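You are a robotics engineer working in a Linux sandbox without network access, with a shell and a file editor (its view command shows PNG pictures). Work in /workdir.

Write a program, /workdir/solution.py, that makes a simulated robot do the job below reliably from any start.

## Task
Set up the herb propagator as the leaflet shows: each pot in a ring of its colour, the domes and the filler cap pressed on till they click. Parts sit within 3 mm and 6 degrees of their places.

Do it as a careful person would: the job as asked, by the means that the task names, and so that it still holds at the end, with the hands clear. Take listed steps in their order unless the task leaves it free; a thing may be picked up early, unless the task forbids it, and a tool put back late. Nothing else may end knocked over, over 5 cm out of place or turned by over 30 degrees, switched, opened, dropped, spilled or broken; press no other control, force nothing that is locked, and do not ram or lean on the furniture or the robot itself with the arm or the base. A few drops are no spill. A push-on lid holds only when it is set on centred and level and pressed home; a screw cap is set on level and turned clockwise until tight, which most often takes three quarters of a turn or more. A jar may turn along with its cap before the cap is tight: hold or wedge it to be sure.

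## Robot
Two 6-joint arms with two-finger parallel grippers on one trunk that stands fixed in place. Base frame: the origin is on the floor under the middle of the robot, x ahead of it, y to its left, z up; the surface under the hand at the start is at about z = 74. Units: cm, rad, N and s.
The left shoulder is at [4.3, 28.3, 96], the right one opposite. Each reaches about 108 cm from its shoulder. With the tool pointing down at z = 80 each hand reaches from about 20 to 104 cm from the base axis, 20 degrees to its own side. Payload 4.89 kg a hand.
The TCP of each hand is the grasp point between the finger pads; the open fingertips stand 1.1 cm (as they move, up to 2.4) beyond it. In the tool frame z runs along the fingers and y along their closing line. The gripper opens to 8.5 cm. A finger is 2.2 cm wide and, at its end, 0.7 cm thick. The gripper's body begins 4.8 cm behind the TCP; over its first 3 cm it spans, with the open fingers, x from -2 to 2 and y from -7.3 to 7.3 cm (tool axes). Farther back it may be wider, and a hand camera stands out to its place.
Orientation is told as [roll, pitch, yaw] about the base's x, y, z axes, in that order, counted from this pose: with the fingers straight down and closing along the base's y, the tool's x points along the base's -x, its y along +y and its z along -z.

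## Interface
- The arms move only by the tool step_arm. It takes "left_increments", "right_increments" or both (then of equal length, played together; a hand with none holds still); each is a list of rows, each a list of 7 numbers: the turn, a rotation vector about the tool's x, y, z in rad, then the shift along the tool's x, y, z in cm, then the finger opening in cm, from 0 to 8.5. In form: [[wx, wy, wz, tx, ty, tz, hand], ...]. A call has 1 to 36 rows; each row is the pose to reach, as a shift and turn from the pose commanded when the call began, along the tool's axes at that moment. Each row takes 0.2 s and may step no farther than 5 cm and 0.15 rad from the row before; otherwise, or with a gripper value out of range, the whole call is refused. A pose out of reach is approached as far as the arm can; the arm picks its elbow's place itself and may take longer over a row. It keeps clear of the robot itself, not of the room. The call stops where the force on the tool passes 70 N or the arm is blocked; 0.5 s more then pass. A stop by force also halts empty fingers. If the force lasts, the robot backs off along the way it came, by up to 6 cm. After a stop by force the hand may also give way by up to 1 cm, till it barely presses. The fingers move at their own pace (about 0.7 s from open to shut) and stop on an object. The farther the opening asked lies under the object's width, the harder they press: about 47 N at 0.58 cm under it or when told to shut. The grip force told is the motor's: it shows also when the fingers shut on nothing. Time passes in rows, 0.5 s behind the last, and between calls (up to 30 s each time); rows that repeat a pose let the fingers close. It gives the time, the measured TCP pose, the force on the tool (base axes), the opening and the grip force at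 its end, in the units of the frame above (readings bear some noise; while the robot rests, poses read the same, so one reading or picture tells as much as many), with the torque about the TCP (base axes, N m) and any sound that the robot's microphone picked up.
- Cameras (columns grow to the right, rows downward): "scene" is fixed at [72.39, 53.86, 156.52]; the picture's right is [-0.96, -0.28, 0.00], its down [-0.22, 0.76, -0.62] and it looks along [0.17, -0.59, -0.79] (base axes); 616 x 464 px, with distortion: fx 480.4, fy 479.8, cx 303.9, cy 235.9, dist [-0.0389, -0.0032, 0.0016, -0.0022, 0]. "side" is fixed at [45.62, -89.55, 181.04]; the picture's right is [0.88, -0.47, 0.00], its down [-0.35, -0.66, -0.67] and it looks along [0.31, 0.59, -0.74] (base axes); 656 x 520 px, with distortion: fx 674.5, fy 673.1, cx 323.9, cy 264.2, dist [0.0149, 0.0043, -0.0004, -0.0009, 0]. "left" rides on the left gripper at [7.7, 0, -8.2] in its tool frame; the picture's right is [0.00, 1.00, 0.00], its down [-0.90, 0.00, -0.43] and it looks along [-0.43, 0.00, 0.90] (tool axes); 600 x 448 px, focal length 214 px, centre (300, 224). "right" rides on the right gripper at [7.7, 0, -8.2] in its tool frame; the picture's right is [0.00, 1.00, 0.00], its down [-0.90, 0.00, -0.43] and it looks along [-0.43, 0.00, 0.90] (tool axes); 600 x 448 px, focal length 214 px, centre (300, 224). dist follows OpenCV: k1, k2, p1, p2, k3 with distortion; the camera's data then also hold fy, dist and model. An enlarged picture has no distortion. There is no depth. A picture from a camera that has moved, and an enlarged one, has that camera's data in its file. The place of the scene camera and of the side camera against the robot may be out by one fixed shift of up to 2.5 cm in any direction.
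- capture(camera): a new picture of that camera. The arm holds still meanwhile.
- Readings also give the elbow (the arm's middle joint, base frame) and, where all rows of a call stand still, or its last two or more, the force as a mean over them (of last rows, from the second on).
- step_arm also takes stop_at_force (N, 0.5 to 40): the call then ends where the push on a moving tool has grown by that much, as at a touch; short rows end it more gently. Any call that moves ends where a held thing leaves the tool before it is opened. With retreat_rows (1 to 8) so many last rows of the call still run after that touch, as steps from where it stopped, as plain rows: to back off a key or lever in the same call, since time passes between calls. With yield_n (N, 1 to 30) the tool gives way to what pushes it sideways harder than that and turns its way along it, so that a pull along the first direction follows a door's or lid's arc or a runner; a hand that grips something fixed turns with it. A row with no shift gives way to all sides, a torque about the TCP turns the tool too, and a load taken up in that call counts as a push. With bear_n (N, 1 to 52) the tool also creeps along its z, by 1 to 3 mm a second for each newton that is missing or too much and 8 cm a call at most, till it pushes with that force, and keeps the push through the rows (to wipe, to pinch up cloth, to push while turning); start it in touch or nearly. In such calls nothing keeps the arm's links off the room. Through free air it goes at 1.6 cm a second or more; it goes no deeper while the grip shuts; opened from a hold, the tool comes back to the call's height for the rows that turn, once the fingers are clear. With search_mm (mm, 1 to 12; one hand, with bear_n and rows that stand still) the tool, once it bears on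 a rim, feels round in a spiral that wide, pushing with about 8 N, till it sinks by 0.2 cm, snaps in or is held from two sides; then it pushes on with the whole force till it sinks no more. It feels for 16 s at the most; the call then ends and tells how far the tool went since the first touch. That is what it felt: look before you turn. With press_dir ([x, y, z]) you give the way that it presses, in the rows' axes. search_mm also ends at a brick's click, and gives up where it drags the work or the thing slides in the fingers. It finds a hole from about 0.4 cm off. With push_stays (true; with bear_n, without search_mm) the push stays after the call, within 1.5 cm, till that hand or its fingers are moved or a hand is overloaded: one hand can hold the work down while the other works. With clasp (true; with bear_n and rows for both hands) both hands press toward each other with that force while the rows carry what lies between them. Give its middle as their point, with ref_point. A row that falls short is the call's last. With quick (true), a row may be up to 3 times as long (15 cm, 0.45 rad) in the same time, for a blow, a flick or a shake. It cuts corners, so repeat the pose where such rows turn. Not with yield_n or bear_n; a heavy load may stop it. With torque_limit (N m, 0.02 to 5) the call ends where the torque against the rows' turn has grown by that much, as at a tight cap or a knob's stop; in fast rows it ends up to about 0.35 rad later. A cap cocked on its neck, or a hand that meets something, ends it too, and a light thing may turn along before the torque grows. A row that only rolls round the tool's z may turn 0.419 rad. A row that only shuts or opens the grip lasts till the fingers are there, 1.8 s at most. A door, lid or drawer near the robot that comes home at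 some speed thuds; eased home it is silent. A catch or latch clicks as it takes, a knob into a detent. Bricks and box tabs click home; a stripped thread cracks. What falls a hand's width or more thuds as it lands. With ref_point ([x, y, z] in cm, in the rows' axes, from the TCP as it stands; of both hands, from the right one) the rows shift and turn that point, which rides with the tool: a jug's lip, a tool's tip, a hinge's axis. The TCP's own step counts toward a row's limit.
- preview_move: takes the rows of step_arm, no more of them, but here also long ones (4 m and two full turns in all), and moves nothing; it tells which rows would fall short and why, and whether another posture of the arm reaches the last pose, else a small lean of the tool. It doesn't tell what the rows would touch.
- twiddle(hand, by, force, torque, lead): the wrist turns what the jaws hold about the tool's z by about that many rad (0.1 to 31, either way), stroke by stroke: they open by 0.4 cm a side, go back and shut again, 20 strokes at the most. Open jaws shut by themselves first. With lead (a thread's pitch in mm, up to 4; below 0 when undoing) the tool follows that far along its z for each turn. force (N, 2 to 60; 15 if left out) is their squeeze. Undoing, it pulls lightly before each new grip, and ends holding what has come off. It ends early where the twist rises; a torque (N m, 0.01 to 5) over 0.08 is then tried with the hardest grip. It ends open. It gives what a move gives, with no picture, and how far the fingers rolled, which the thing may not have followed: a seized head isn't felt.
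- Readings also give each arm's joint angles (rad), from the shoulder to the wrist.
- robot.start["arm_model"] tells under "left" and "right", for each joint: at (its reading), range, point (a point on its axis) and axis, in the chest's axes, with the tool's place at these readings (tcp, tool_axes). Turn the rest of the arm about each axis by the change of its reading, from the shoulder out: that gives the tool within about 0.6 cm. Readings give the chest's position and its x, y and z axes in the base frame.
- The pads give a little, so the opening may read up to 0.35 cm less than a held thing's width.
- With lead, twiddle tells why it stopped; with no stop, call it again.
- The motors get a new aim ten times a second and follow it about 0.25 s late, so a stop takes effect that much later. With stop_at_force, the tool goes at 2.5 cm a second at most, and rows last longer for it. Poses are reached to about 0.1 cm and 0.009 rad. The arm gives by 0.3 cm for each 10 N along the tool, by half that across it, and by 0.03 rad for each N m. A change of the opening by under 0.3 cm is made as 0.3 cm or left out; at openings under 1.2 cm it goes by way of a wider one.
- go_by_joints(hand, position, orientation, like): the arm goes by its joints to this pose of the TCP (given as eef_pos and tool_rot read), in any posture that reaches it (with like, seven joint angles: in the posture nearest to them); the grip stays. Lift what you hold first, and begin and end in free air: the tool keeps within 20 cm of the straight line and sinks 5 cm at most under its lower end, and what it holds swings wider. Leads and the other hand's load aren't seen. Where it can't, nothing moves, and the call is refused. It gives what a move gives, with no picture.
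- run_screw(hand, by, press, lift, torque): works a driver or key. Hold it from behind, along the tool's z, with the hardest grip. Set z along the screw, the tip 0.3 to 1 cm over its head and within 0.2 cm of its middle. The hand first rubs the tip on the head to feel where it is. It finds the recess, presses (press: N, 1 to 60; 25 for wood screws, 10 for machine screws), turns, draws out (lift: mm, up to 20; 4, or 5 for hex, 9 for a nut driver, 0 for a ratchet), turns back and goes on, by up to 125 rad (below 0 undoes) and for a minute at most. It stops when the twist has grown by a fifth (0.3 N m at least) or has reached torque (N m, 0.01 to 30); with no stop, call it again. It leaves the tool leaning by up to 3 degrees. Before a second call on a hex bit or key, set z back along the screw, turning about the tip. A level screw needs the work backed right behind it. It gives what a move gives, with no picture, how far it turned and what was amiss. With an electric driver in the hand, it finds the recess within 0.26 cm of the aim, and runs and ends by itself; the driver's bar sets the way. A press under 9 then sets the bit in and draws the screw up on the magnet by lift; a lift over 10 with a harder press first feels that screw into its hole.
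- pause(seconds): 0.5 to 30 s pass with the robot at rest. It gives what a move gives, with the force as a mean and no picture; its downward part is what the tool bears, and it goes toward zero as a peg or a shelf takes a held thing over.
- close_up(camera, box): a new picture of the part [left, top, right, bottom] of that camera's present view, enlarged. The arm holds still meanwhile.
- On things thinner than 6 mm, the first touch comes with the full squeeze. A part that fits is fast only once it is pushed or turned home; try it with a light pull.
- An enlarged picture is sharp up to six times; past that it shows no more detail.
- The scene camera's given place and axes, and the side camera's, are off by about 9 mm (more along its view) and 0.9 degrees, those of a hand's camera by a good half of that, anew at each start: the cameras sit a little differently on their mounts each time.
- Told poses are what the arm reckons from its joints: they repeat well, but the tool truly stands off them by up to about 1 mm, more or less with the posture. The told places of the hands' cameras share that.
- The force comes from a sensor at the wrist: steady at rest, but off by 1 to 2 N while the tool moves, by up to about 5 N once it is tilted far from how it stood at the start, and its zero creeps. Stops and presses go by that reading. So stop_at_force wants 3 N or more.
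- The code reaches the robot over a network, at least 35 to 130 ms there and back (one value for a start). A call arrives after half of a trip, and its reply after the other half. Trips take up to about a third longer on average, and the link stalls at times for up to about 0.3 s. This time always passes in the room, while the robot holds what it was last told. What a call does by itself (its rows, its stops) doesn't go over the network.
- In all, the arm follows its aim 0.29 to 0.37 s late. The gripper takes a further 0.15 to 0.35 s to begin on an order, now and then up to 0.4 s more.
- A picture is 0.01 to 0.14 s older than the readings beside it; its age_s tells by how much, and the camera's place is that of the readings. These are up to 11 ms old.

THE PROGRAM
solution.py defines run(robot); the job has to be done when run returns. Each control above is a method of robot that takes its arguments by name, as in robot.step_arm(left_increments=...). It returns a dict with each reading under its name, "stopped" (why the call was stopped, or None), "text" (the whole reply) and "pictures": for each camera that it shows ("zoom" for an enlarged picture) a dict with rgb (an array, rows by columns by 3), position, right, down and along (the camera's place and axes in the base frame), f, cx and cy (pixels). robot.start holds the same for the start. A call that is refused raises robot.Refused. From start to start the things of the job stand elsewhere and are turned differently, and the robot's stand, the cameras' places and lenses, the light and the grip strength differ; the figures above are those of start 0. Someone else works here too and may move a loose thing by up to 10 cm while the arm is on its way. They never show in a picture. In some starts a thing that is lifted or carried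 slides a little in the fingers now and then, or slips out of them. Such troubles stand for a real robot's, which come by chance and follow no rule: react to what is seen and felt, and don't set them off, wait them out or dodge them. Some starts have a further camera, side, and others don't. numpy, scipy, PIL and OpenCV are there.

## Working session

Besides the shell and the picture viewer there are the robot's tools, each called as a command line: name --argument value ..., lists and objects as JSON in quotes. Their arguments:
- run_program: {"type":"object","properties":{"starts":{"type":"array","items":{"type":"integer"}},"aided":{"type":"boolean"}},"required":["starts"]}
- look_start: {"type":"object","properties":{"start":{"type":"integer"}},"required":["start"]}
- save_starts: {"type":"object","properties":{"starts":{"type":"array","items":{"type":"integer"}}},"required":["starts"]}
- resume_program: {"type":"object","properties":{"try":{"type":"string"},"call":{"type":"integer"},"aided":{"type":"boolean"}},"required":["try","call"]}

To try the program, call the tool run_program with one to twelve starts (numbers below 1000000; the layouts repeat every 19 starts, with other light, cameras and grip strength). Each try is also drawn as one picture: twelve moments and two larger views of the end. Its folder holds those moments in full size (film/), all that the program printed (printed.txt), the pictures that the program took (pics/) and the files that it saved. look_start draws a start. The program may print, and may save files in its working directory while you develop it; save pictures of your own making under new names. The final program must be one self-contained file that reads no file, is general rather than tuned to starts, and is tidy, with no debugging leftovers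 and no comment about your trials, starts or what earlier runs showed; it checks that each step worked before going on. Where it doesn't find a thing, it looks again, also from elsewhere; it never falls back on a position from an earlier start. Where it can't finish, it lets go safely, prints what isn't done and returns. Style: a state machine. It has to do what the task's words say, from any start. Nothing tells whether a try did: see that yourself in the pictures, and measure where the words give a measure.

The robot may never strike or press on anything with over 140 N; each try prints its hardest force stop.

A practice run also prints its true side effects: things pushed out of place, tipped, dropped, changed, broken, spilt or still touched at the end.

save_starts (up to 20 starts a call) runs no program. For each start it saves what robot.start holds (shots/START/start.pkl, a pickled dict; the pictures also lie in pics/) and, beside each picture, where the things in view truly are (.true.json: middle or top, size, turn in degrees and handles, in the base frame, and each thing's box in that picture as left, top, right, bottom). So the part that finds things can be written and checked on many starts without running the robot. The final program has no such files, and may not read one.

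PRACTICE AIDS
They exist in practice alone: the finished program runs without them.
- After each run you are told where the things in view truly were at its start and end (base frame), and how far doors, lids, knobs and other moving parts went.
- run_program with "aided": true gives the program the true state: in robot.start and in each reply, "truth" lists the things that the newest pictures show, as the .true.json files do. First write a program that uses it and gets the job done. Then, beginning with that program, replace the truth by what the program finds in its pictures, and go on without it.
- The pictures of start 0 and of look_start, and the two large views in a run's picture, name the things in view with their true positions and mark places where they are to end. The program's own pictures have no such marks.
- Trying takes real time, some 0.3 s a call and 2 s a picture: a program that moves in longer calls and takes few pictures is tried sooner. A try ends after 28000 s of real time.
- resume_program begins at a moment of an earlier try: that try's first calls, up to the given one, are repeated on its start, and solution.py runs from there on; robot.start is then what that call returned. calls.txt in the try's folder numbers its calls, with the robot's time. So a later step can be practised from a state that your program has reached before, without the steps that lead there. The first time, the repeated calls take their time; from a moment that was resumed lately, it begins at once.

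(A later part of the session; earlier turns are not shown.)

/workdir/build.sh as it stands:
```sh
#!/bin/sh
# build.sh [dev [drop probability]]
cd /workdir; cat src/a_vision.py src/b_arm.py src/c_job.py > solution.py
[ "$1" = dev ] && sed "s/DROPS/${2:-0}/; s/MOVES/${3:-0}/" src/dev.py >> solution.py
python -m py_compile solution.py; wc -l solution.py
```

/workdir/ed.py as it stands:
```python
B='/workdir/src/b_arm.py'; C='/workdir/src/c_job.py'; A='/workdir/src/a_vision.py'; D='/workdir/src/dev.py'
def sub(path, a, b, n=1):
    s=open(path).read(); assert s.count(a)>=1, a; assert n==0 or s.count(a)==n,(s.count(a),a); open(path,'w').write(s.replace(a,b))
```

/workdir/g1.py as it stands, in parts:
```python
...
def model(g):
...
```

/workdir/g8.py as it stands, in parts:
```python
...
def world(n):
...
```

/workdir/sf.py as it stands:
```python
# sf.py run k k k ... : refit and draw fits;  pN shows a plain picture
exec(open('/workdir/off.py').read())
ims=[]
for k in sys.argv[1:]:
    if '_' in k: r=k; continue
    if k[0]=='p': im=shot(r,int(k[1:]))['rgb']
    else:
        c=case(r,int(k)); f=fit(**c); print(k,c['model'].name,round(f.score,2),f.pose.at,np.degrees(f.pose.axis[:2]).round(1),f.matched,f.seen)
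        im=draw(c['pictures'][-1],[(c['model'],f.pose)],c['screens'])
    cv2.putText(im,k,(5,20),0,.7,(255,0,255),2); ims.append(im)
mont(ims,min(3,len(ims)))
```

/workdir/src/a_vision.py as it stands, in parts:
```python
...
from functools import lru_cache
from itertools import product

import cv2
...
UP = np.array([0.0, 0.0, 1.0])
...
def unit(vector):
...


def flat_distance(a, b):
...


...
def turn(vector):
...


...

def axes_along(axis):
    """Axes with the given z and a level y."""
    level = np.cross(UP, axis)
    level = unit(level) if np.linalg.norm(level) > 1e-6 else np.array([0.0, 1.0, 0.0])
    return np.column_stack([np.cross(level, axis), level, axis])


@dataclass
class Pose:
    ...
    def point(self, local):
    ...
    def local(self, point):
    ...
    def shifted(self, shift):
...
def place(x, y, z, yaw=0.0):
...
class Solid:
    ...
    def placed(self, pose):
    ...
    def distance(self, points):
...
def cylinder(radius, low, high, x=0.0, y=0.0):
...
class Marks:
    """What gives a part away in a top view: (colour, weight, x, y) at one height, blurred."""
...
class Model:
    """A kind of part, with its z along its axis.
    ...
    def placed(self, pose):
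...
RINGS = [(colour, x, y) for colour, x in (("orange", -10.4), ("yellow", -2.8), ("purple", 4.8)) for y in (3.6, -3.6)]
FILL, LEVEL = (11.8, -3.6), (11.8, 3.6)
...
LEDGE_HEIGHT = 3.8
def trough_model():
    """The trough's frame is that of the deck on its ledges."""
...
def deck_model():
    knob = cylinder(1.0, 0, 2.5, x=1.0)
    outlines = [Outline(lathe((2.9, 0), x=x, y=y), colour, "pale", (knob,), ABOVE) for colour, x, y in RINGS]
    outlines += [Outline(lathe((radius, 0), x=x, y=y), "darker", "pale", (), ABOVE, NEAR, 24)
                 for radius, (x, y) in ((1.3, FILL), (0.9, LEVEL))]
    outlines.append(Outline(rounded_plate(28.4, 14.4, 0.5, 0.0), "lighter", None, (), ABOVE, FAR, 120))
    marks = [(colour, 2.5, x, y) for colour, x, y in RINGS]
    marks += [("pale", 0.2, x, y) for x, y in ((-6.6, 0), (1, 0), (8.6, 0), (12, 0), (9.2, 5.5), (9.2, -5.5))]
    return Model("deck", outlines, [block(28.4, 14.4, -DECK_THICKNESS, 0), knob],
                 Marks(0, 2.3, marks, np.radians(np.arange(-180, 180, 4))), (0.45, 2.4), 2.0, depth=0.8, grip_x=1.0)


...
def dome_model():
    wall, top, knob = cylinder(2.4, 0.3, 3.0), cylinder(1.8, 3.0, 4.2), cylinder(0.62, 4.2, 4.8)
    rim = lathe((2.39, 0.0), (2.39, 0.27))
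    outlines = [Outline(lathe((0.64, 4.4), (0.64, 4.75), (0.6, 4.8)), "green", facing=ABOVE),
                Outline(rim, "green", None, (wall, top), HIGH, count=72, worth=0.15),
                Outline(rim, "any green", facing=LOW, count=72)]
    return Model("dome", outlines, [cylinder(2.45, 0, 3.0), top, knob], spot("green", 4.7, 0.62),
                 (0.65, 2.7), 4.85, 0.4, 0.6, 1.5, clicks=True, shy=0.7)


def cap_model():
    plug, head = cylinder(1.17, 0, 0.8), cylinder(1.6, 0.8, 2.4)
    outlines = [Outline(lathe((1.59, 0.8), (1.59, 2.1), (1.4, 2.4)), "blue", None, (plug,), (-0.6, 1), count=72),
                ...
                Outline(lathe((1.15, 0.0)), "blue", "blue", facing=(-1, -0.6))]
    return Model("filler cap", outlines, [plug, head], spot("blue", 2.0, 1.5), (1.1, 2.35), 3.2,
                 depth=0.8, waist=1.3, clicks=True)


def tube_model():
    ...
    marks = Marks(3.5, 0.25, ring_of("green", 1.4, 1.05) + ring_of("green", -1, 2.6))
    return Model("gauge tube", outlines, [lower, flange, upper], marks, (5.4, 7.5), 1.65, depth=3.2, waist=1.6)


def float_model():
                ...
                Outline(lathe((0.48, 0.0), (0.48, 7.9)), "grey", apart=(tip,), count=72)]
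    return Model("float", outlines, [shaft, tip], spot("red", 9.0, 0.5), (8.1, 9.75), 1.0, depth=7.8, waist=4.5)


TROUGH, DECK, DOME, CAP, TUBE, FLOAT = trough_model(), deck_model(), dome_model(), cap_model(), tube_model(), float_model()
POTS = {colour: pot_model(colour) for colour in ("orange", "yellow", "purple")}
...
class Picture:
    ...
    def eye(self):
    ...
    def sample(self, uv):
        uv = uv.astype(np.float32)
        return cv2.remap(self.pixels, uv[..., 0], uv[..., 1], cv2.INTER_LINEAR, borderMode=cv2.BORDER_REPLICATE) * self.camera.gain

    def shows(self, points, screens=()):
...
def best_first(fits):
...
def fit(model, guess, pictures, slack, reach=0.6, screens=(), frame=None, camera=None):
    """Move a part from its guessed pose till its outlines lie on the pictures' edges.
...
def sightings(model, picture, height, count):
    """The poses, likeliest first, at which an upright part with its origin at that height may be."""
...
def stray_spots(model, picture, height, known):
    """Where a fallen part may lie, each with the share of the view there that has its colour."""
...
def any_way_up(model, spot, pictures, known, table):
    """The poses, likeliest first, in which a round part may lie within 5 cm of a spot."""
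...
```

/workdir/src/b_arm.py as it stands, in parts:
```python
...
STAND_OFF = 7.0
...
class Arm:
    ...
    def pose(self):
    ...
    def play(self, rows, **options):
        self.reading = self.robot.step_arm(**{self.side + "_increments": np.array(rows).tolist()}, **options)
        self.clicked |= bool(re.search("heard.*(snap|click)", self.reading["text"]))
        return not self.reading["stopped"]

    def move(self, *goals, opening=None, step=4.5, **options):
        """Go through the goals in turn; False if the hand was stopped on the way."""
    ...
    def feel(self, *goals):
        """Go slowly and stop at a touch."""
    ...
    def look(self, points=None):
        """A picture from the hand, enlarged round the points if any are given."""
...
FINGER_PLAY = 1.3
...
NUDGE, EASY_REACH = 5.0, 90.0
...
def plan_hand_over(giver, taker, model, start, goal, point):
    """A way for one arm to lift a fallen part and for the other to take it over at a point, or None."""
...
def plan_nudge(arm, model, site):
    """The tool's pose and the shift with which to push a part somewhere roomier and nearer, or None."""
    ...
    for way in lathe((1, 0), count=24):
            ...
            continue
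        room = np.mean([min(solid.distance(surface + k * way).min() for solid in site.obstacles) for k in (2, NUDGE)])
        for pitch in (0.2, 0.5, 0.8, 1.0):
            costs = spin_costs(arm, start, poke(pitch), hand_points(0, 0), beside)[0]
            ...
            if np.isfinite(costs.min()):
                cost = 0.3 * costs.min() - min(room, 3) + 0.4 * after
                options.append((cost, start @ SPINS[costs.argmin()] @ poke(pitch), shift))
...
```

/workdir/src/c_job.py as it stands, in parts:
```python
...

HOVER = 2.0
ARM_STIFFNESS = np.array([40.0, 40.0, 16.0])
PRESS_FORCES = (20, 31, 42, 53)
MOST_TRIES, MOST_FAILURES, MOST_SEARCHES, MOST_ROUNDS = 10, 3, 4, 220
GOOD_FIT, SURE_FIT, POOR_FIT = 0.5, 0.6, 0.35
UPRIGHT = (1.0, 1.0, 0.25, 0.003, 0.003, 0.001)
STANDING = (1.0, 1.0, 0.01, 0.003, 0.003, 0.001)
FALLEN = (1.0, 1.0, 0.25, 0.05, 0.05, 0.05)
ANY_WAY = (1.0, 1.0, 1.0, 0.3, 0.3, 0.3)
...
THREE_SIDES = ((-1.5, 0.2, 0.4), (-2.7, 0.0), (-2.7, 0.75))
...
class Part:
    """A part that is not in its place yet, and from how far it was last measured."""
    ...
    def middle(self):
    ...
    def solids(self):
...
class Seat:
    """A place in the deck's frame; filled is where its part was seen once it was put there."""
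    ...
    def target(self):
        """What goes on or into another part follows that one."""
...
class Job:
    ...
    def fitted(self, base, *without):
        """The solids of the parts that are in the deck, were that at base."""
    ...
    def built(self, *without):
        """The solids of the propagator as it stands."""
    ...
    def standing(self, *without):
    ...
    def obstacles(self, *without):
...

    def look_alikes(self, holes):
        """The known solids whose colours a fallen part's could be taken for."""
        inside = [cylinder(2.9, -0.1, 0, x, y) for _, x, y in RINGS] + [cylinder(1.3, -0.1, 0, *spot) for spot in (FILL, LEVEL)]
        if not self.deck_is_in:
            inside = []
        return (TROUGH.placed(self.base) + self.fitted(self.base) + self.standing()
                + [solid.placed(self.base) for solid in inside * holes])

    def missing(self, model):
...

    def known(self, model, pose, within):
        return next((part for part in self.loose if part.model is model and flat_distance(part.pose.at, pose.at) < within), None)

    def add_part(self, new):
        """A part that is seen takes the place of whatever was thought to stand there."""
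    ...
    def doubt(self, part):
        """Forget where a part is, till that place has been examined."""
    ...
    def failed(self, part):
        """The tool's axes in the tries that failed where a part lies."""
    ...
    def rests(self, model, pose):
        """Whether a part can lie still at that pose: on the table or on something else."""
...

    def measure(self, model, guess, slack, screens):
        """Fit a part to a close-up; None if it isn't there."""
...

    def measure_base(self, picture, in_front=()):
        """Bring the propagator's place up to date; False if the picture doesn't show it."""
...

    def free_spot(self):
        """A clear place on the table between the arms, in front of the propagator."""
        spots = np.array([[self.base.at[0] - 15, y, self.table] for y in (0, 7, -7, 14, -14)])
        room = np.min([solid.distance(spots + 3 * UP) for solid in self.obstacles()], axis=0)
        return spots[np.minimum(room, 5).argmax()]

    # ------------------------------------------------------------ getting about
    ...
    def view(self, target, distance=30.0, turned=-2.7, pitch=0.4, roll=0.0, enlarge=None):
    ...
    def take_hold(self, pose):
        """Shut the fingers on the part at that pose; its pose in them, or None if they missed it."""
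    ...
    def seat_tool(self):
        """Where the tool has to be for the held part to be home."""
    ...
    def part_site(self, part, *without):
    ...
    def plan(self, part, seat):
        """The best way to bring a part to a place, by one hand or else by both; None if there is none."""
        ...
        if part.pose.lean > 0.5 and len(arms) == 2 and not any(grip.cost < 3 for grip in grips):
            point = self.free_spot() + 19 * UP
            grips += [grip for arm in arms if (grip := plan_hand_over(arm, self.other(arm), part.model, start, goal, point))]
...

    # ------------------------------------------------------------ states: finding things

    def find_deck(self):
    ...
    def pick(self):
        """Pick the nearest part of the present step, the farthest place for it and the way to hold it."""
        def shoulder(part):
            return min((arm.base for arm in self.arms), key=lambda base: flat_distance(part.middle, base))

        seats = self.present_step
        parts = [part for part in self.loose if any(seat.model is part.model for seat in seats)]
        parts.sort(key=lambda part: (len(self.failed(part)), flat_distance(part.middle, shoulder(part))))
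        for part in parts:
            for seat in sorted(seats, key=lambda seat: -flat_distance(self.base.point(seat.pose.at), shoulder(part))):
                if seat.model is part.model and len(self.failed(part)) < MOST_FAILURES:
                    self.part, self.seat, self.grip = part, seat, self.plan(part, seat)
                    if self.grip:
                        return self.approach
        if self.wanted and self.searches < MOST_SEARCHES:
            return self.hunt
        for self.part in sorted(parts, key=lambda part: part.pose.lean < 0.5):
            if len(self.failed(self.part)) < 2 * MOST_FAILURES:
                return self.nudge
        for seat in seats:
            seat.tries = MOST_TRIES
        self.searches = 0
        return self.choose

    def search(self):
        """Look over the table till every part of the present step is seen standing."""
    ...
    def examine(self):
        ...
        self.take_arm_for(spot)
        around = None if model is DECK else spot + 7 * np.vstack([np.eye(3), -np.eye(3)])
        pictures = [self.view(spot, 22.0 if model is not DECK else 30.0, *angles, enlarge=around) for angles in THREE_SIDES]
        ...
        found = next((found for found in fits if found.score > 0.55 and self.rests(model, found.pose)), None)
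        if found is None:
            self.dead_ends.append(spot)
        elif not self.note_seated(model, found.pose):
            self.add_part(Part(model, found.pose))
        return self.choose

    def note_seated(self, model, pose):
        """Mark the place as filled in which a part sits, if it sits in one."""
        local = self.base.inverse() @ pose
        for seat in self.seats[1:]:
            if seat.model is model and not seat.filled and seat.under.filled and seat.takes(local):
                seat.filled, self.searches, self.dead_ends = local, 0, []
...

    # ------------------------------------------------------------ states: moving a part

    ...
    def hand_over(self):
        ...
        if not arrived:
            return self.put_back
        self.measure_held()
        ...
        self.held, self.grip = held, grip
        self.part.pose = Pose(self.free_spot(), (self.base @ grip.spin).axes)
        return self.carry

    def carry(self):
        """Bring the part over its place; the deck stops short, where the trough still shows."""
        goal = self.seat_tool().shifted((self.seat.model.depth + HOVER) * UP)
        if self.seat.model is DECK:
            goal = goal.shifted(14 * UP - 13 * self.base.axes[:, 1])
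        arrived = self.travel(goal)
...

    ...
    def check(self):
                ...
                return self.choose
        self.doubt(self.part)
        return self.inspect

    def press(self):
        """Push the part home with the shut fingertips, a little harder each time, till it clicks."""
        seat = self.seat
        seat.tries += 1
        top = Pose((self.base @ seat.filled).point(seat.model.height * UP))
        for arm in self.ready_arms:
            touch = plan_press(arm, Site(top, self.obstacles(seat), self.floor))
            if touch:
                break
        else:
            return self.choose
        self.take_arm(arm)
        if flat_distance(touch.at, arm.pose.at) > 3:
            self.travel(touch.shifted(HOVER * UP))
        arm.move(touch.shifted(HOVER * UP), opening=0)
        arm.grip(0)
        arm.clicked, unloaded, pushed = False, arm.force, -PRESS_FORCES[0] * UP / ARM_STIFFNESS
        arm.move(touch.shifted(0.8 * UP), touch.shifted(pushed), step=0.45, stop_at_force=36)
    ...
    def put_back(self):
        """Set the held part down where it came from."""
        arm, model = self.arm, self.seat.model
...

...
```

View /workdir/v/a.png

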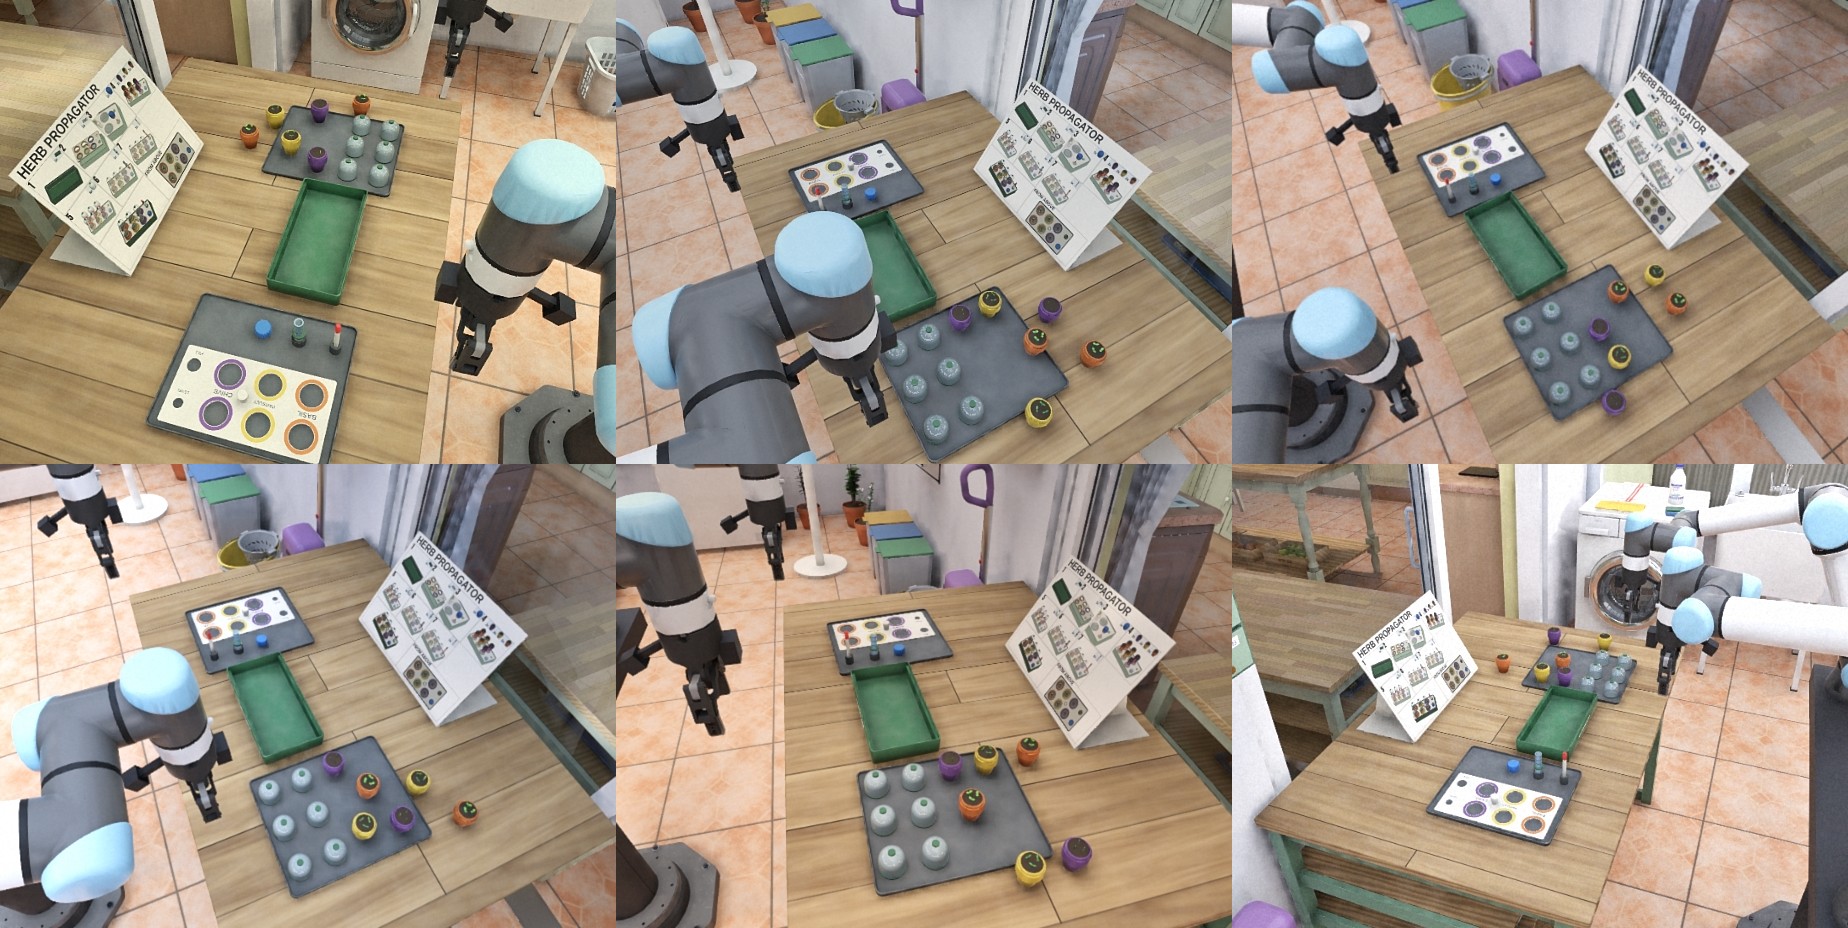

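```bash
cd /workdir && cat > /tmp/p.py <<'E'
from ed import *
sub(C,'''    def free_spot(self):
        """A clear place on the table between the arms, in front of the propagator."""
        spots = np.array([[self.base.at[0] - 15, y, self.table] for y in (0, 7, -7, 14, -14)])
        room = np.min([solid.distance(spots + 3 * UP) for solid in self.obstacles()], axis=0)
        return spots[np.minimum(room, 5).argmax()]
''','''    def free_spots(self):
        """Places on the table in front of the propagator and behind it, the clearest first."""
        spots = self.base.point([[x, y, -LEDGE_HEIGHT] for y in (-14, 14) for x in (0, 9, -9)])
        room = np.min([solid.distance(spots + 3 * UP) for solid in self.obstacles()], axis=0)
        return spots[np.argsort(-np.minimum(room, 6), kind="stable")]

    def blocked(self, seat, part):
        """Whether another loose part lies on a place in the deck."""
        spot = self.base.point(seat.pose.at)
        return any(flat_distance(other.middle, spot) < 4.5 for other in self.loose if other is not part)
''')
sub(C,"point = self.free_spot() + 19 * UP","point = np.array([self.base.at[0] - 15, 0, self.table + 19])")
sub(C,"self.part.pose = Pose(self.free_spot(), (self.base @ grip.spin).axes)","self.part.pose = Pose(self.free_spots()[0], (self.base @ grip.spin).axes)")
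sub(C,'''        """Pick the nearest part of the present step, the farthest place for it and the way to hold it."""
        def shoulder(part):
            return min((arm.base for arm in self.arms), key=lambda base: flat_distance(part.middle, base))

        seats = self.present_step
        parts = [part for part in self.loose if any(seat.model is part.model for seat in seats)]
        parts.sort(key=lambda part: (len(self.failed(part)), flat_distance(part.middle, shoulder(part))))
        for part in parts:
            for seat in sorted(seats, key=lambda seat: -flat_distance(self.base.point(seat.pose.at), shoulder(part))):
                if seat.model is part.model and len(self.failed(part)) < MOST_FAILURES:
                    self.part, self.seat, self.grip = part, seat, self.plan(part, seat)
                    if self.grip:
                        return self.approach
        if self.wanted and self.searches < MOST_SEARCHES:
            return self.hunt
        for self.part in sorted(parts, key=lambda part: part.pose.lean < 0.5):
            if len(self.failed(self.part)) < 2 * MOST_FAILURES:
                return self.nudge
        for seat in seats:
            seat.tries = MOST_TRIES
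        self.searches = 0
        return self.choose
''','''        """Pick the nearest part of the present step, the farthest place for it and the way to hold it."""
        def shoulder(part):
            return min((arm.base for arm in self.arms), key=lambda base: flat_distance(part.middle, base))

        def urgency(part):
            off_the_deck = (np.abs(self.base.local(part.middle)[:2]) > [15, 8]).any()
            return len(self.failed(part)), off_the_deck, flat_distance(part.middle, shoulder(part))

        seats = self.present_step
        parts = sorted((part for part in self.loose if any(seat.model is part.model for seat in seats)), key=urgency)
        for part in parts:
            for seat in sorted(seats, key=lambda seat: -flat_distance(self.base.point(seat.pose.at), shoulder(part))):
                if seat.model is part.model and not self.blocked(seat, part) and self.settle_on(part, seat):
                    return self.approach
        if self.wanted and self.searches < MOST_SEARCHES:
            return self.hunt
        for self.part in sorted(parts, key=lambda part: part.pose.lean < 0.5):
            if len(self.failed(self.part)) < 2 * MOST_FAILURES:
                return self.make_room
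        for seat in seats:
            seat.tries = MOST_TRIES
        self.searches = 0
        return self.choose
''')
sub(C,'''    # ------------------------------------------------------------ states: finding things
''','''    def settle_on(self, part, seat):
        """Make it the next task to bring a part to a place; False if there is no way to."""
        grip = len(self.failed(part)) < MOST_FAILURES and self.plan(part, seat)
        if grip:
            self.part, self.seat, self.grip = part, seat, grip
        return bool(grip)

    # ------------------------------------------------------------ states: finding things
''')
sub(C,'''        goal = self.seat_tool().shifted((self.seat.model.depth + HOVER) * UP)
        if self.seat.model is DECK:
            goal = goal.shifted(14''','''        if self.seat not in self.seats:
            self.part.pose = self.base @ self.seat.pose @ self.grip.spin
            return self.put_down
        goal = self.seat_tool().shifted((self.seat.model.depth + HOVER) * UP)
        if self.seat.model is DECK:
            goal = goal.shifted(14''')
import re
s=open(C).read().replace("put_back","put_down").replace('"""Set the held part down where it came from."""','"""Set the held part down where it came from, or aside."""'); open(C,'w').write(s)
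sub(C,'''        self.doubt(self.part)
        return self.inspect

    def nudge(self):''','''        self.doubt(self.part)
        if self.seat not in self.seats:
            return self.choose
        spot = self.base.point(self.seat.pose.at)
        self.clues += [(model, spot) for model in dict.fromkeys(seat.model for seat in self.seats if seat.tries)]
        self.dead_ends = []
        return self.inspect

    def make_room(self):
        """Set aside the nearest neighbour of a part that can't be gripped where it lies."""
        surface = self.part.pose.point(self.part.model.surface(1.0))
        gaps = {other: min(solid.distance(surface).min() for solid in other.solids)
                for other in self.loose if other is not self.part and other.slack is UPRIGHT}
        for other in sorted((other for other in gaps if gaps[other] < NEIGHBOUR_GAP), key=gaps.get):
            for spot in self.free_spots()[:2]:
                if self.settle_on(other, Seat(other.model, "aside", Pose(self.base.local(spot)))):
                    return self.approach
        return self.nudge

    def nudge(self):''')
sub(C,"HOVER = 2.0\n","HOVER, NEIGHBOUR_GAP = 2.0, 3.5\n")
sub(C,'''        if found is None:
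            self.dead_ends.append(spot)
        elif not self.note_seated(model, found.pose):
            self.add_part(Part(model, found.pose))
        return self.choose
''','''        if found is None:
            self.dead_ends.append(spot)
            return self.choose
        if found.pose.lean < 0.7:
            foot = found.pose.point(model.height * UP) - model.height * UP
            upright = fit(model, place(*foot, found.pose.yaw), pictures, UPRIGHT, screens=screens)
            found = upright if upright.score > found.score - 0.08 else found
        if not self.note_seated(model, found.pose):
            self.add_part(Part(model, found.pose))
        return self.choose
''')
sub(B,'''        room = np.mean([min(solid.distance(surface + k * way).min() for solid in site.obstacles) for k in (2, NUDGE)])
        for pitch in (0.2, 0.5, 0.8, 1.0):''','''        room = [min(solid.distance(surface + k * way).min() for solid in site.obstacles) for k in (1.5, 3.0, NUDGE)]
        for pitch in (0.2, 0.5, 0.8, 1.0) if min(room) > -0.2 else ():''')
sub(B,"cost = 0.3 * costs.min() - min(room, 3) + 0.4 * after","cost = 0.3 * costs.min() - min(np.mean(room), 3) + 0.4 * after")
E
PYTHONPATH=. python /tmp/p.py; grep -n "put_back" src/*.py; cat > h8.py <<'E'
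# h8.py SEED N: a pot lies anywhere between its place and the trough; play pick / make_room / nudge offline
exec(open('g8.py').read().split("if __name__")[0])
rng=np.random.default_rng(int(sys.argv[1])); kind=sys.argv[3] if len(sys.argv)>3 else 'pot'
for it in range(int(sys.argv[2])):
    n=int(rng.integers(19)); j=world(n); j.arms[1].camera.calibrated=True; t=time.time()
    m=DOME if kind=='dome' else POTS[rng.choice(list(POTS))]
    for step in j.steps:
        if any(s.model is m for s in step): break
        for s in step: s.filled=s.target; s.clicked=True; j.loose.remove(next(p for p in j.loose if p.model is s.model))
    c=[p for p in j.loose if p.model is m]; p=c[rng.integers(len(c))]; j.loose.remove(p); lean=rng.choice((119,145,145,180) if m is DOME else (75,75,75,90,180)); hd=rng.uniform(0,6.28)
    ax=turn(hd*UP)@turn([0,np.radians(lean),0]); S=np.vstack([s.surface(.5) for s in m.solids[:3]])
    for _ in range(400):
        at=p.pose.at+(j.base.at-p.pose.at)*rng.uniform()**2*.7+rng.normal(size=3)*5
        q=Pose(at-ax@[0,0,m.height/2],ax); q=q.shifted((74.4-q.point(S)[:,2].min())*UP)
        if min(s.distance(q.point(S)).min() for s in j.obstacles())>0 and abs(j.base.local(m.middle(q))[:2]/[15,8]).max()>1: break
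    seats=j.present_step; keep=next(s for s in seats if s.model is m)
    for s in seats:
        if s is not keep: s.filled=s.target; s.clicked=True; j.loose.remove(next(x for x in j.loose if x.model is s.model))
    part=Part(m,q); j.loose.append(part); o=f'{n:2d} {lean:3d} h{np.degrees(hd):3.0f} {part.middle[:2].round(0)}'
    for _ in range(12):
        s=j.pick().__name__
        if s=='make_room': s=j.make_room().__name__
        if s=='approach' and j.seat is keep: o+=' OK%s %.1f'%('h'*bool(j.grip.next_grip),j.grip.cost); break
        if s=='approach': j.part.pose=j.base@j.seat.pose; o+=' aside'
        elif s=='nudge':
            pu=plan_nudge(min(j.arms,key=lambda a:flat_distance(a.base,part.middle)),m,j.part_site(part,part))
            if not pu: o+=' NO NUDGE'; break
            part.pose=part.pose.shifted(pu[1]*5/6); o+=' nudge'
        else: o+=' '+s; break
    else: o+=' LOOP'
    print(o,'%.0fs'%(time.time()-t),flush=True)
E
(timeout 560 python h8.py 1 45 > /tmp/o1 2>&1 & timeout 560 python h8.py 2 45 > /tmp/o2 2>&1; wait; cat /tmp/o1 /tmp/o2 | wc -l;  cat /tmp/o1 /tmp/o2 | grep -v "\] OK")
```

```text
90
14  75 h139 [117. -18.] NO NUDGE 1s
18  90 h 73 [ 88. -41.] aside OK 2.6 4s
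 3  75 h351 [115. -27.] NO NUDGE 1s
 2  75 h272 [119. -16.] NO NUDGE 1s
11  75 h131 [ 94. -17.] nudge OK 3.7 10s
 1  75 h340 [ 88. -21.] aside nudge OKh 3.4 14s
15  75 h284 [ 96. -10.] nudge OK 2.2 3s
12  75 h277 [101.  -3.] nudge nudge NO NUDGE 5s
15 180 h164 [113. -27.] NO NUDGE 1s
10  75 h116 [111. -45.] nudge nudge OK 3.4 3s
```

```bash
cd /workdir && (timeout 400 python h8.py 3 30 dome > /tmp/o1 2>&1 & timeout 400 python h8.py 4 30 dome > /tmp/o2 2>&1; wait; cat /tmp/o1 /tmp/o2 | wc -l;  cat /tmp/o1 /tmp/o2 | grep -v "\] OK"); timeout 150 python g8.py 4 | tail -18
```

```text
60
10 145 h166 [ 81. -26.] nudge OKh 2.4 12s
 7 180 h252 [ 94. -10.] NO NUDGE 3s
== 4 [ 84.8 -13.1  77.8]
deck       in the trough      l [88.5 22.5] cost 1.92 pitch 0.4 rolls 1.64 2.86 str 75.1 77.1 [4.18 9.  ] [4.74 9.  ] 0.7s
filler cap in FILL            r [90.   9.3] cost 2.64 pitch 0.3 rolls 2.84 1.37 str 80.1 66.8 [1.21 9.  ] [0.3 9. ] 1.2s
purple pot e back purple ring r [ 84.9 -59.5] cost 1.18 pitch 0.2 rolls -1.02 -2.51 str 73.6 71.7 [1.35 9.  ] [0.25 9.  ] 0.8s
purple pot  front purple ring r [ 90.9 -44.5] cost 1.04 pitch 0.2 rolls -2.33 -0.40 str 71.2 74.0 [1.73 9.  ] [0.25 9.  ] 0.7s
yellow pot e back yellow ring r [ 91.3 -52.1] cost 1.12 pitch 0.2 rolls 2.12 2.77 str 71.7 72.4 [2.43 9.  ] [0.25 9.  ] 0.6s
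orange pot e back orange ring r [100.2 -38.7] cost 0.99 pitch 0.3 rolls 2.76 2.67 str 76.2 72.9 [6.85 9.  ] [0.25 9.  ] 0.5s
yellow pot  front yellow ring r [111.  -39.2] cost 2.14 pitch 0.7 rolls 2.89 -2.61 str 79.6 59.7 [1.34 6.6 ] [0.01 9.  ] 0.2s
orange pot  front orange ring r [110.9 -48. ] cost 2.94 pitch 0.7 rolls -2.91 -2.10 str 80.8 67.9 [9.   6.99] [0.01 9.  ] 0.3s
dome       e back orange ring r [ 76.1 -43.5] cost 1.06 pitch 0.2 rolls -2.54 -2.70 str 55.3 76.1 [1.95 9.  ] [1.65 9.  ] 1.4s
dome       e back yellow ring r [ 76.1 -34.9] cost 1.38 pitch 0.2 rolls -2.41 1.77 str 56.1 75.9 [1.48 9.  ] [1.18 9.  ] 1.7s
dome       e back purple ring r [ 76.1 -52.1] cost 1.03 pitch 0.2 rolls 1.69 1.59 str 57.9 74.7 [1.43 9.  ] [1.28 9.  ] 1.6s
dome        front orange ring r [ 83.7 -43.5] cost 1.08 pitch 0.2 rolls 1.93 2.42 str 63.9 69.3 [2.44 9.  ] [1.24 9.  ] 1.5s
dome        front yellow ring r [ 83.7 -34.9] cost 1.15 pitch 0.2 rolls 1.60 0.74 str 65.8 74.5 [5.2 9. ] [1.42 9.  ] 1.6s
dome        front purple ring r [ 83.7 -52.1] cost 1.13 pitch 0.2 rolls 1.37 2.22 str 67.4 64.8 [9 9] [1.24 9.  ] 1.7s
gauge tube in LEVEL           r [83.   9.3] cost 0.65 pitch 0.3 rolls 2.23 2.21 str 76.3 68.5 [1.54 9.  ] [1.82 9.  ] 0.9s
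float      in the gauge tube  r [76.   9.3] cost 0.82 pitch 0.2 rolls 2.18 2.22 str 73.0 70.8 [7.9 9. ] [2.59 9.  ] 0.5s
inspect
```

```bash
cd /workdir; awk 'length>120{print FILENAME":"FNR": "$0}' src/a_vision.py src/b_arm.py src/c_job.py; ./build.sh; python - <<'E'
import ast,re,collections
s=open('/workdir/solution.py').read(); t=ast.parse(s)
names=[n.name for n in ast.walk(t) if isinstance(n,(ast.FunctionDef,ast.ClassDef))]
names+=[x.id for n in t.body if isinstance(n,ast.Assign) for x in ast.walk(n.targets[0]) if isinstance(x,ast.Name)]
names+=[a.asname or a.name for n in t.body if isinstance(n,(ast.Import,ast.ImportFrom)) for a in n.names]
names+=[n.attr for n in ast.walk(t) if isinstance(n,ast.Attribute) and isinstance(n.ctx,ast.Store)]
names+=[n.target.id for n in ast.walk(t) if isinstance(n,ast.AnnAssign)]
print([n for n in set(names) if len(re.findall(r'\b'+n+r'\b',s))<2])
for f in ast.walk(t):
    if isinstance(f,ast.FunctionDef):
        st={x.id for x in ast.walk(f) if isinstance(x,ast.Name) and isinstance(x.ctx,ast.Store)}|{a.arg for a in f.args.args}
        ld={x.id for x in ast.walk(f) if isinstance(x,ast.Name) and isinstance(x.ctx,ast.Load)}
        u=st-ld-{'_','self'}
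        if u: print(f.name,u)
E
```

```text
src/a_vision.py:328:     return Model(colour + " pot", outlines, [body, collar, neck, cylinder(1.5, 5.4, 6.6)], marks, (3.25, 4.8), 4.8, 0.3, 3.0, 3.9)
src/a_vision.py:367: TROUGH, DECK, DOME, CAP, TUBE, FLOAT = trough_model(), deck_model(), dome_model(), cap_model(), tube_model(), float_model()
src/a_vision.py:439:         return cv2.remap(self.pixels, uv[..., 0], uv[..., 1], cv2.INTER_LINEAR, borderMode=cv2.BORDER_REPLICATE) * self.camera.gain
src/a_vision.py:625:         points = deck.point([[x, y, 0] for x in (-13.6, -6.6, 8.6, 9.6, 13.6) for y in (-6.4, -5.8, -0.4, 0.4, 5.8, 6.4)])
src/c_job.py:67:         return flat_distance(pose.at, self.target.at) < 0.35 and abs(pose.at[2] - self.pose.at[2]) < 0.5 and pose.lean < 0.08
src/c_job.py:147:         inside = [cylinder(2.9, -0.1, 0, x, y) for _, x, y in RINGS] + [cylinder(1.3, -0.1, 0, *spot) for spot in (FILL, LEVEL)]
src/c_job.py:197:         return next((part for part in self.loose if part.model is model and flat_distance(part.pose.at, pose.at) < within), None)
src/c_job.py:260:                 found = fit(seat.model, self.base @ seat.filled, pictures, UPRIGHT, screens=self.built(seat, seat.under))
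src/c_job.py:305:         tops = [solid.top for solid in self.obstacles() if flat_distance(way, solid.pose.at).min() < span + solid.half[0]]
src/c_job.py:388:             grips += [grip for arm in arms if (grip := plan_hand_over(arm, self.other(arm), part.model, start, goal, point))]
src/c_job.py:389:         return min(grips, key=lambda grip: grip.cost + 0.15 * (grip.arm is not self.arm) + bool(grip.next_grip), default=None)
src/c_job.py:502:                     if found.seen.sum() > 30 and (found.score < GOOD_FIT or flat_distance(found.pose.at, part.pose.at) > 0.7):
src/c_job.py:505:                 spots = [spot for tile in tiles for spot in stray_spots(model, tile, self.table + 2.5, self.look_alikes(True))]
src/c_job.py:521:         pictures = [self.view(spot, 22.0 if model is not DECK else 30.0, *angles, enlarge=around) for angles in THREE_SIDES]
src/c_job.py:599:         met = self.arm.move(goal.shifted(-STAND_OFF * goal.axis), opening=model.width + FINGER_PLAY) and self.arm.feel(goal)
src/c_job.py:675:             pose = self.measure(model, self.base @ seat.target, (0.3, 0.3, 0.15, 0.01, 0.01, 0.001), self.built(seat, seat.under))
1809 solution.py
['product', 'axes_along', '__matmul__']
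```

```bash
cd /workdir && cat > /tmp/p.py <<'E'
from ed import *
sub(A,"from itertools import product\n","")
sub(A,'''def axes_along(axis):
    """Axes with the given z and a level y."""
    level = np.cross(UP, axis)
    level = unit(level) if np.linalg.norm(level) > 1e-6 else np.array([0.0, 1.0, 0.0])
    return np.column_stack([np.cross(level, axis), level, axis])


''','')
sub(A,'''    return Model(colour + " pot", outlines, [body, collar, neck, cylinder(1.5, 5.4, 6.6)], marks, (3.25, 4.8), 4.8, 0.3, 3.0, 3.9)''',
'''    return Model(colour + " pot", outlines, [body, collar, neck, cylinder(1.5, 5.4, 6.6)], marks,
                 band=(3.25, 4.8), width=4.8, squeeze=0.3, depth=3.0, waist=3.9)''')
sub(A,"(0.65, 2.7), 4.85, 0.4, 0.6, 1.5, clicks=True, shy=0.7)","band=(0.65, 2.7), width=4.85, squeeze=0.4, depth=0.6, waist=1.5, clicks=True, shy=0.7)")
sub(A,'''spot("blue", 2.0, 1.5), (1.1, 2.35), 3.2,
                 depth=0.8,''','''spot("blue", 2.0, 1.5),
                 band=(1.1, 2.35), width=3.2, depth=0.8,''')
sub(A,'''marks, (5.4, 7.5), 1.65, depth=3.2, waist=1.6)''','''marks,
                 band=(5.4, 7.5), width=1.65, depth=3.2, waist=1.6)''')
sub(A,'''spot("red", 9.0, 0.5), (8.1, 9.75), 1.0, depth=7.8, waist=4.5)''','''spot("red", 9.0, 0.5),
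                 band=(8.1, 9.75), width=1.0, depth=7.8, waist=4.5)''')
sub(A,'''                 Marks(0, 2.3, marks, np.radians(np.arange(-180, 180, 4))), (0.45, 2.4), 2.0, depth=0.8, grip_x=1.0)''',
'''                 Marks(0, 2.3, marks, np.radians(np.arange(-180, 180, 4))),
                 band=(0.45, 2.4), width=2.0, depth=0.8, grip_x=1.0)''')
sub(A,"TROUGH, DECK, DOME, CAP, TUBE, FLOAT = trough_model(), deck_model(), dome_model(), cap_model(), tube_model(), float_model()",
"TROUGH, DECK, DOME = trough_model(), deck_model(), dome_model()\nCAP, TUBE, FLOAT = cap_model(), tube_model(), float_model()")
sub(A,'''        uv = uv.astype(np.float32)
        return cv2.remap(self.pixels, uv[..., 0], uv[..., 1], cv2.INTER_LINEAR, borderMode=cv2.BORDER_REPLICATE) * self.camera.gain''',
'''        u, v = np.moveaxis(uv.astype(np.float32), -1, 0)
        return cv2.remap(self.pixels, u, v, cv2.INTER_LINEAR, borderMode=cv2.BORDER_REPLICATE) * self.camera.gain''')
sub(A,'''        points = deck.point([[x, y, 0] for x in (-13.6, -6.6, 8.6, 9.6, 13.6) for y in (-6.4, -5.8, -0.4, 0.4, 5.8, 6.4)])''',
'''        points = deck.point([[x, y, 0] for x in (-13.6, -6.6, 8.6, 9.6, 13.6)
                             for y in (-6.4, -5.8, -0.4, 0.4, 5.8, 6.4)])''')
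sub(C,'''        return flat_distance(pose.at, self.target.at) < 0.35 and abs(pose.at[2] - self.pose.at[2]) < 0.5 and pose.lean < 0.08''',
'''        return (flat_distance(pose.at, self.target.at) < 0.35 and abs(pose.at[2] - self.pose.at[2]) < 0.5
                and pose.lean < 0.08)''')
sub(C,'''    def look_alikes(self, holes):
        """The known solids whose colours a fallen part's could be taken for."""
        inside = [cylinder(2.9, -0.1, 0, x, y) for _, x, y in RINGS] + [cylinder(1.3, -0.1, 0, *spot) for spot in (FILL, LEVEL)]
        if not self.deck_is_in:
            inside = []
        return (TROUGH.placed(self.base) + self.fitted(self.base) + self.standing()
                + [solid.placed(self.base) for solid in inside * holes])
''','''    def look_alikes(self):
        """The known solids whose colours a fallen part's could be taken for."""
        return TROUGH.placed(self.base) + self.fitted(self.base) + self.standing()

    def holes(self):
        """The deck's coloured rings and its holes, through which the trough shows."""
        discs = [(2.9, x, y) for _, x, y in RINGS] + [(1.3, *FILL), (1.3, *LEVEL)]
        return [cylinder(radius, -0.1, 0, x, y).placed(self.base) for radius, x, y in discs if self.deck_is_in]
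''')
sub(C,'''        return next((part for part in self.loose if part.model is model and flat_distance(part.pose.at, pose.at) < within), None)''',
'''        near = (part for part in self.loose if flat_distance(part.pose.at, pose.at) < within)
        return next((part for part in near if part.model is model), None)''')
sub(C,'''                found = fit(seat.model, self.base @ seat.filled, pictures, UPRIGHT, screens=self.built(seat, seat.under))
''','''                screens = self.built(seat, seat.under)
                found = fit(seat.model, self.base @ seat.filled, pictures, UPRIGHT, screens=screens)
''')
sub(C,'''        tops = [solid.top for solid in self.obstacles() if flat_distance(way, solid.pose.at).min() < span + solid.half[0]]
        height = max(tops + [self.table + 7]) + HOVER''','''        near = [solid for solid in self.obstacles() if flat_distance(way, solid.pose.at).min() < span + solid.half[0]]
        height = max([solid.top for solid in near] + [self.table + 7]) + HOVER''')
sub(C,'''            grips += [grip for arm in arms if (grip := plan_hand_over(arm, self.other(arm), part.model, start, goal, point))]
        return min(grips, key=lambda grip: grip.cost + 0.15 * (grip.arm is not self.arm) + bool(grip.next_grip), default=None)''',
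'''            grips += filter(None, (plan_hand_over(*pair, part.model, start, goal, point) for pair in (arms, arms[::-1])))
        grips.sort(key=lambda grip: grip.cost + 0.15 * (grip.arm is not self.arm) + bool(grip.next_grip))
        return grips[0] if grips else None''')
sub(C,'''                    if found.seen.sum() > 30 and (found.score < GOOD_FIT or flat_distance(found.pose.at, part.pose.at) > 0.7):
                        self.doubt(part)
            for model in self.wanted:
                spots = [spot for tile in tiles for spot in stray_spots(model, tile, self.table + 2.5, self.look_alikes(True))]
''','''                    moved = found.score < GOOD_FIT or flat_distance(found.pose.at, part.pose.at) > 0.7
                    if moved and found.seen.sum() > 30:
                        self.doubt(part)
            known = self.look_alikes() + self.holes()
            for model in self.wanted:
                spots = [spot for tile in tiles for spot in stray_spots(model, tile, self.table + 2.5, known)]
''')
s=open(C).read(); a=s.index("        around = None if model is DECK"); b=s.index("    def note_seated")
s=s[:a]+'''        distance, around = (30.0, None) if model is DECK else (22.0, spot + 7 * np.vstack([np.eye(3), -np.eye(3)]))
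        pictures = [self.view(spot, distance, *angles, enlarge=around) for angles in THREE_SIDES]
        if self.deck_is_in and flat_distance(spot, self.base.at) < 17:
            self.measure_base(self.arm.look())
        pose = self.resting_pose(model, spot, pictures)
        if pose is None:
            self.dead_ends.append(spot)
        elif not self.note_seated(model, pose):
            self.add_part(Part(model, pose))
        return self.choose

'''+s[b:]
a=s.index("    def note_seated"); b=s.index("    # ------------------------------------------------------------ states: moving a part")
ns=s[a:b]; s=s[:a]+s[b:]
s=s.replace("    def known(self, model, pose, within):",ns+"    def known(self, model, pose, within):")
s=s.replace("    def measure(self, model, guess, slack, screens):",'''    def resting_pose(self, model, spot, pictures):
        """How pictures from several sides show a part to lie near a spot, or None; upright if that fits as well."""
        if model is DECK:
            guesses = [guess for height in (1, 4, 7) for guess in sightings(DECK, pictures[1], self.table + height, 3)]
        else:
            guesses = any_way_up(model, spot, pictures, self.look_alikes(), self.table)[:60]
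        screens = self.obstacles(*(seat.under for seat in self.seats if seat.model is model))
        rough = best_first(fit(model, guess, pictures, ANY_WAY, 1.5, screens) for guess in guesses)
        fits = best_first(fit(model, found.pose, pictures, ANY_WAY, 1.0, screens) for found in rough[:8])
        found = next((found for found in fits if found.score > 0.55 and self.rests(model, found.pose)), None)
        if found and found.pose.lean < 0.7 and model is not DECK:
            foot = found.pose.point(model.height * UP) - model.height * UP
            upright = fit(model, Pose(foot), pictures, UPRIGHT, screens=screens)
            found = upright if upright.score > found.score - 0.08 else found
        return found and found.pose

    def measure(self, model, guess, slack, screens):''')
open(C,'w').write(s)
sub(C,'''        met = self.arm.move(goal.shifted(-STAND_OFF * goal.axis), opening=model.width + FINGER_PLAY) and self.arm.feel(goal)
        held = met and self.take_hold(pose)''','''        lined_up = self.arm.move(goal.shifted(-STAND_OFF * goal.axis), opening=model.width + FINGER_PLAY)
        held = lined_up and self.arm.feel(goal) and self.take_hold(pose)''')
sub(C,'''            pose = self.measure(model, self.base @ seat.target, (0.3, 0.3, 0.15, 0.01, 0.01, 0.001), self.built(seat, seat.under))''',
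'''            pose = self.measure(model, self.base @ seat.target, SEATED, self.built(seat, seat.under))''')
sub(C,"FALLEN = (1.0,","SEATED = (0.3, 0.3, 0.15, 0.01, 0.01, 0.001)\nFALLEN = (1.0,")
sub(B,'''        self.reading = self.robot.step_arm(**{self.side + "_increments": np.array(rows).tolist()}, **options)
''','''        try:
            self.reading = self.robot.step_arm(**{self.side + "_increments": np.array(rows).tolist()}, **options)
        except self.robot.Refused:
            return False
''')
E
PYTHONPATH=. python /tmp/p.py; awk 'length>120{print FILENAME":"FNR": "$0}' src/a_vision.py src/b_arm.py src/c_job.py; ./build.sh; sed -n 1,30p src/c_job.py; grep -n "look_alikes" src/*.py
```

```text
src/c_job.py:418:             grips += filter(None, (plan_hand_over(*pair, part.model, start, goal, point) for pair in (arms, arms[::-1])))
1822 solution.py


# ---------------------------------------------------------------- the job

HOVER, NEIGHBOUR_GAP = 2.0, 3.5
ARM_STIFFNESS = np.array([40.0, 40.0, 16.0])
PRESS_FORCES = (20, 31, 42, 53)
MOST_TRIES, MOST_FAILURES, MOST_SEARCHES, MOST_ROUNDS = 10, 3, 4, 220
GOOD_FIT, SURE_FIT, POOR_FIT = 0.5, 0.6, 0.35
UPRIGHT = (1.0, 1.0, 0.25, 0.003, 0.003, 0.001)
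STANDING = (1.0, 1.0, 0.01, 0.003, 0.003, 0.001)
SEATED = (0.3, 0.3, 0.15, 0.01, 0.01, 0.001)
FALLEN = (1.0, 1.0, 0.25, 0.05, 0.05, 0.05)
ANY_WAY = (1.0, 1.0, 1.0, 0.3, 0.3, 0.3)
SEARCH_SPOTS = ((82, 30), (98, 35), (80, 5), (78, 52), (102, 12), (102, 55), (66, 25))
CALIBRATION_VIEWS = ((-2.8, 0.7), (-2.8, 0.0), (-1.6, 0.1, 0.35), (-0.3, -0.3), (1.4, 0.1, -0.35))
THREE_SIDES = ((-1.5, 0.2, 0.4), (-2.7, 0.0), (-2.7, 0.75))


@dataclass(eq=False)
class Part:
    """A part that is not in its place yet, and from how far it was last measured."""
    model: Model
    pose: Pose
    seen_from: float = 0.0

    @property
    def middle(self):
        return self.model.middle(self.pose)

src/c_job.py:147:    def look_alikes(self):
src/c_job.py:167:            look_alikes = fallen + ([] if model in (CAP, FLOAT) else screens)
src/c_job.py:169:                look_alikes += [block(30, 16, -1, 0.5).placed(part.pose) for part in self.loose if part.model is DECK]
src/c_job.py:172:                mistaken = any(solid.crossed(picture.eye.at, mark, beyond=True)[0] for solid in look_alikes)
src/c_job.py:237:            guesses = any_way_up(model, spot, pictures, self.look_alikes(), self.table)[:60]
src/c_job.py:536:            known = self.look_alikes() + self.holes()
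```

```bash
cd /workdir && cat > /tmp/p.py <<'E'
from ed import *
sub(C,'''            grips += filter(None, (plan_hand_over(*pair, part.model, start, goal, point) for pair in (arms, arms[::-1])))
''','''            ways = [plan_hand_over(*pair, part.model, start, goal, point) for pair in (arms, arms[::-1])]
            grips += filter(None, ways)
''')
E
PYTHONPATH=. python /tmp/p.py; python sf.py 27_43 p425 p426 p432
```

```text
(no output)
```

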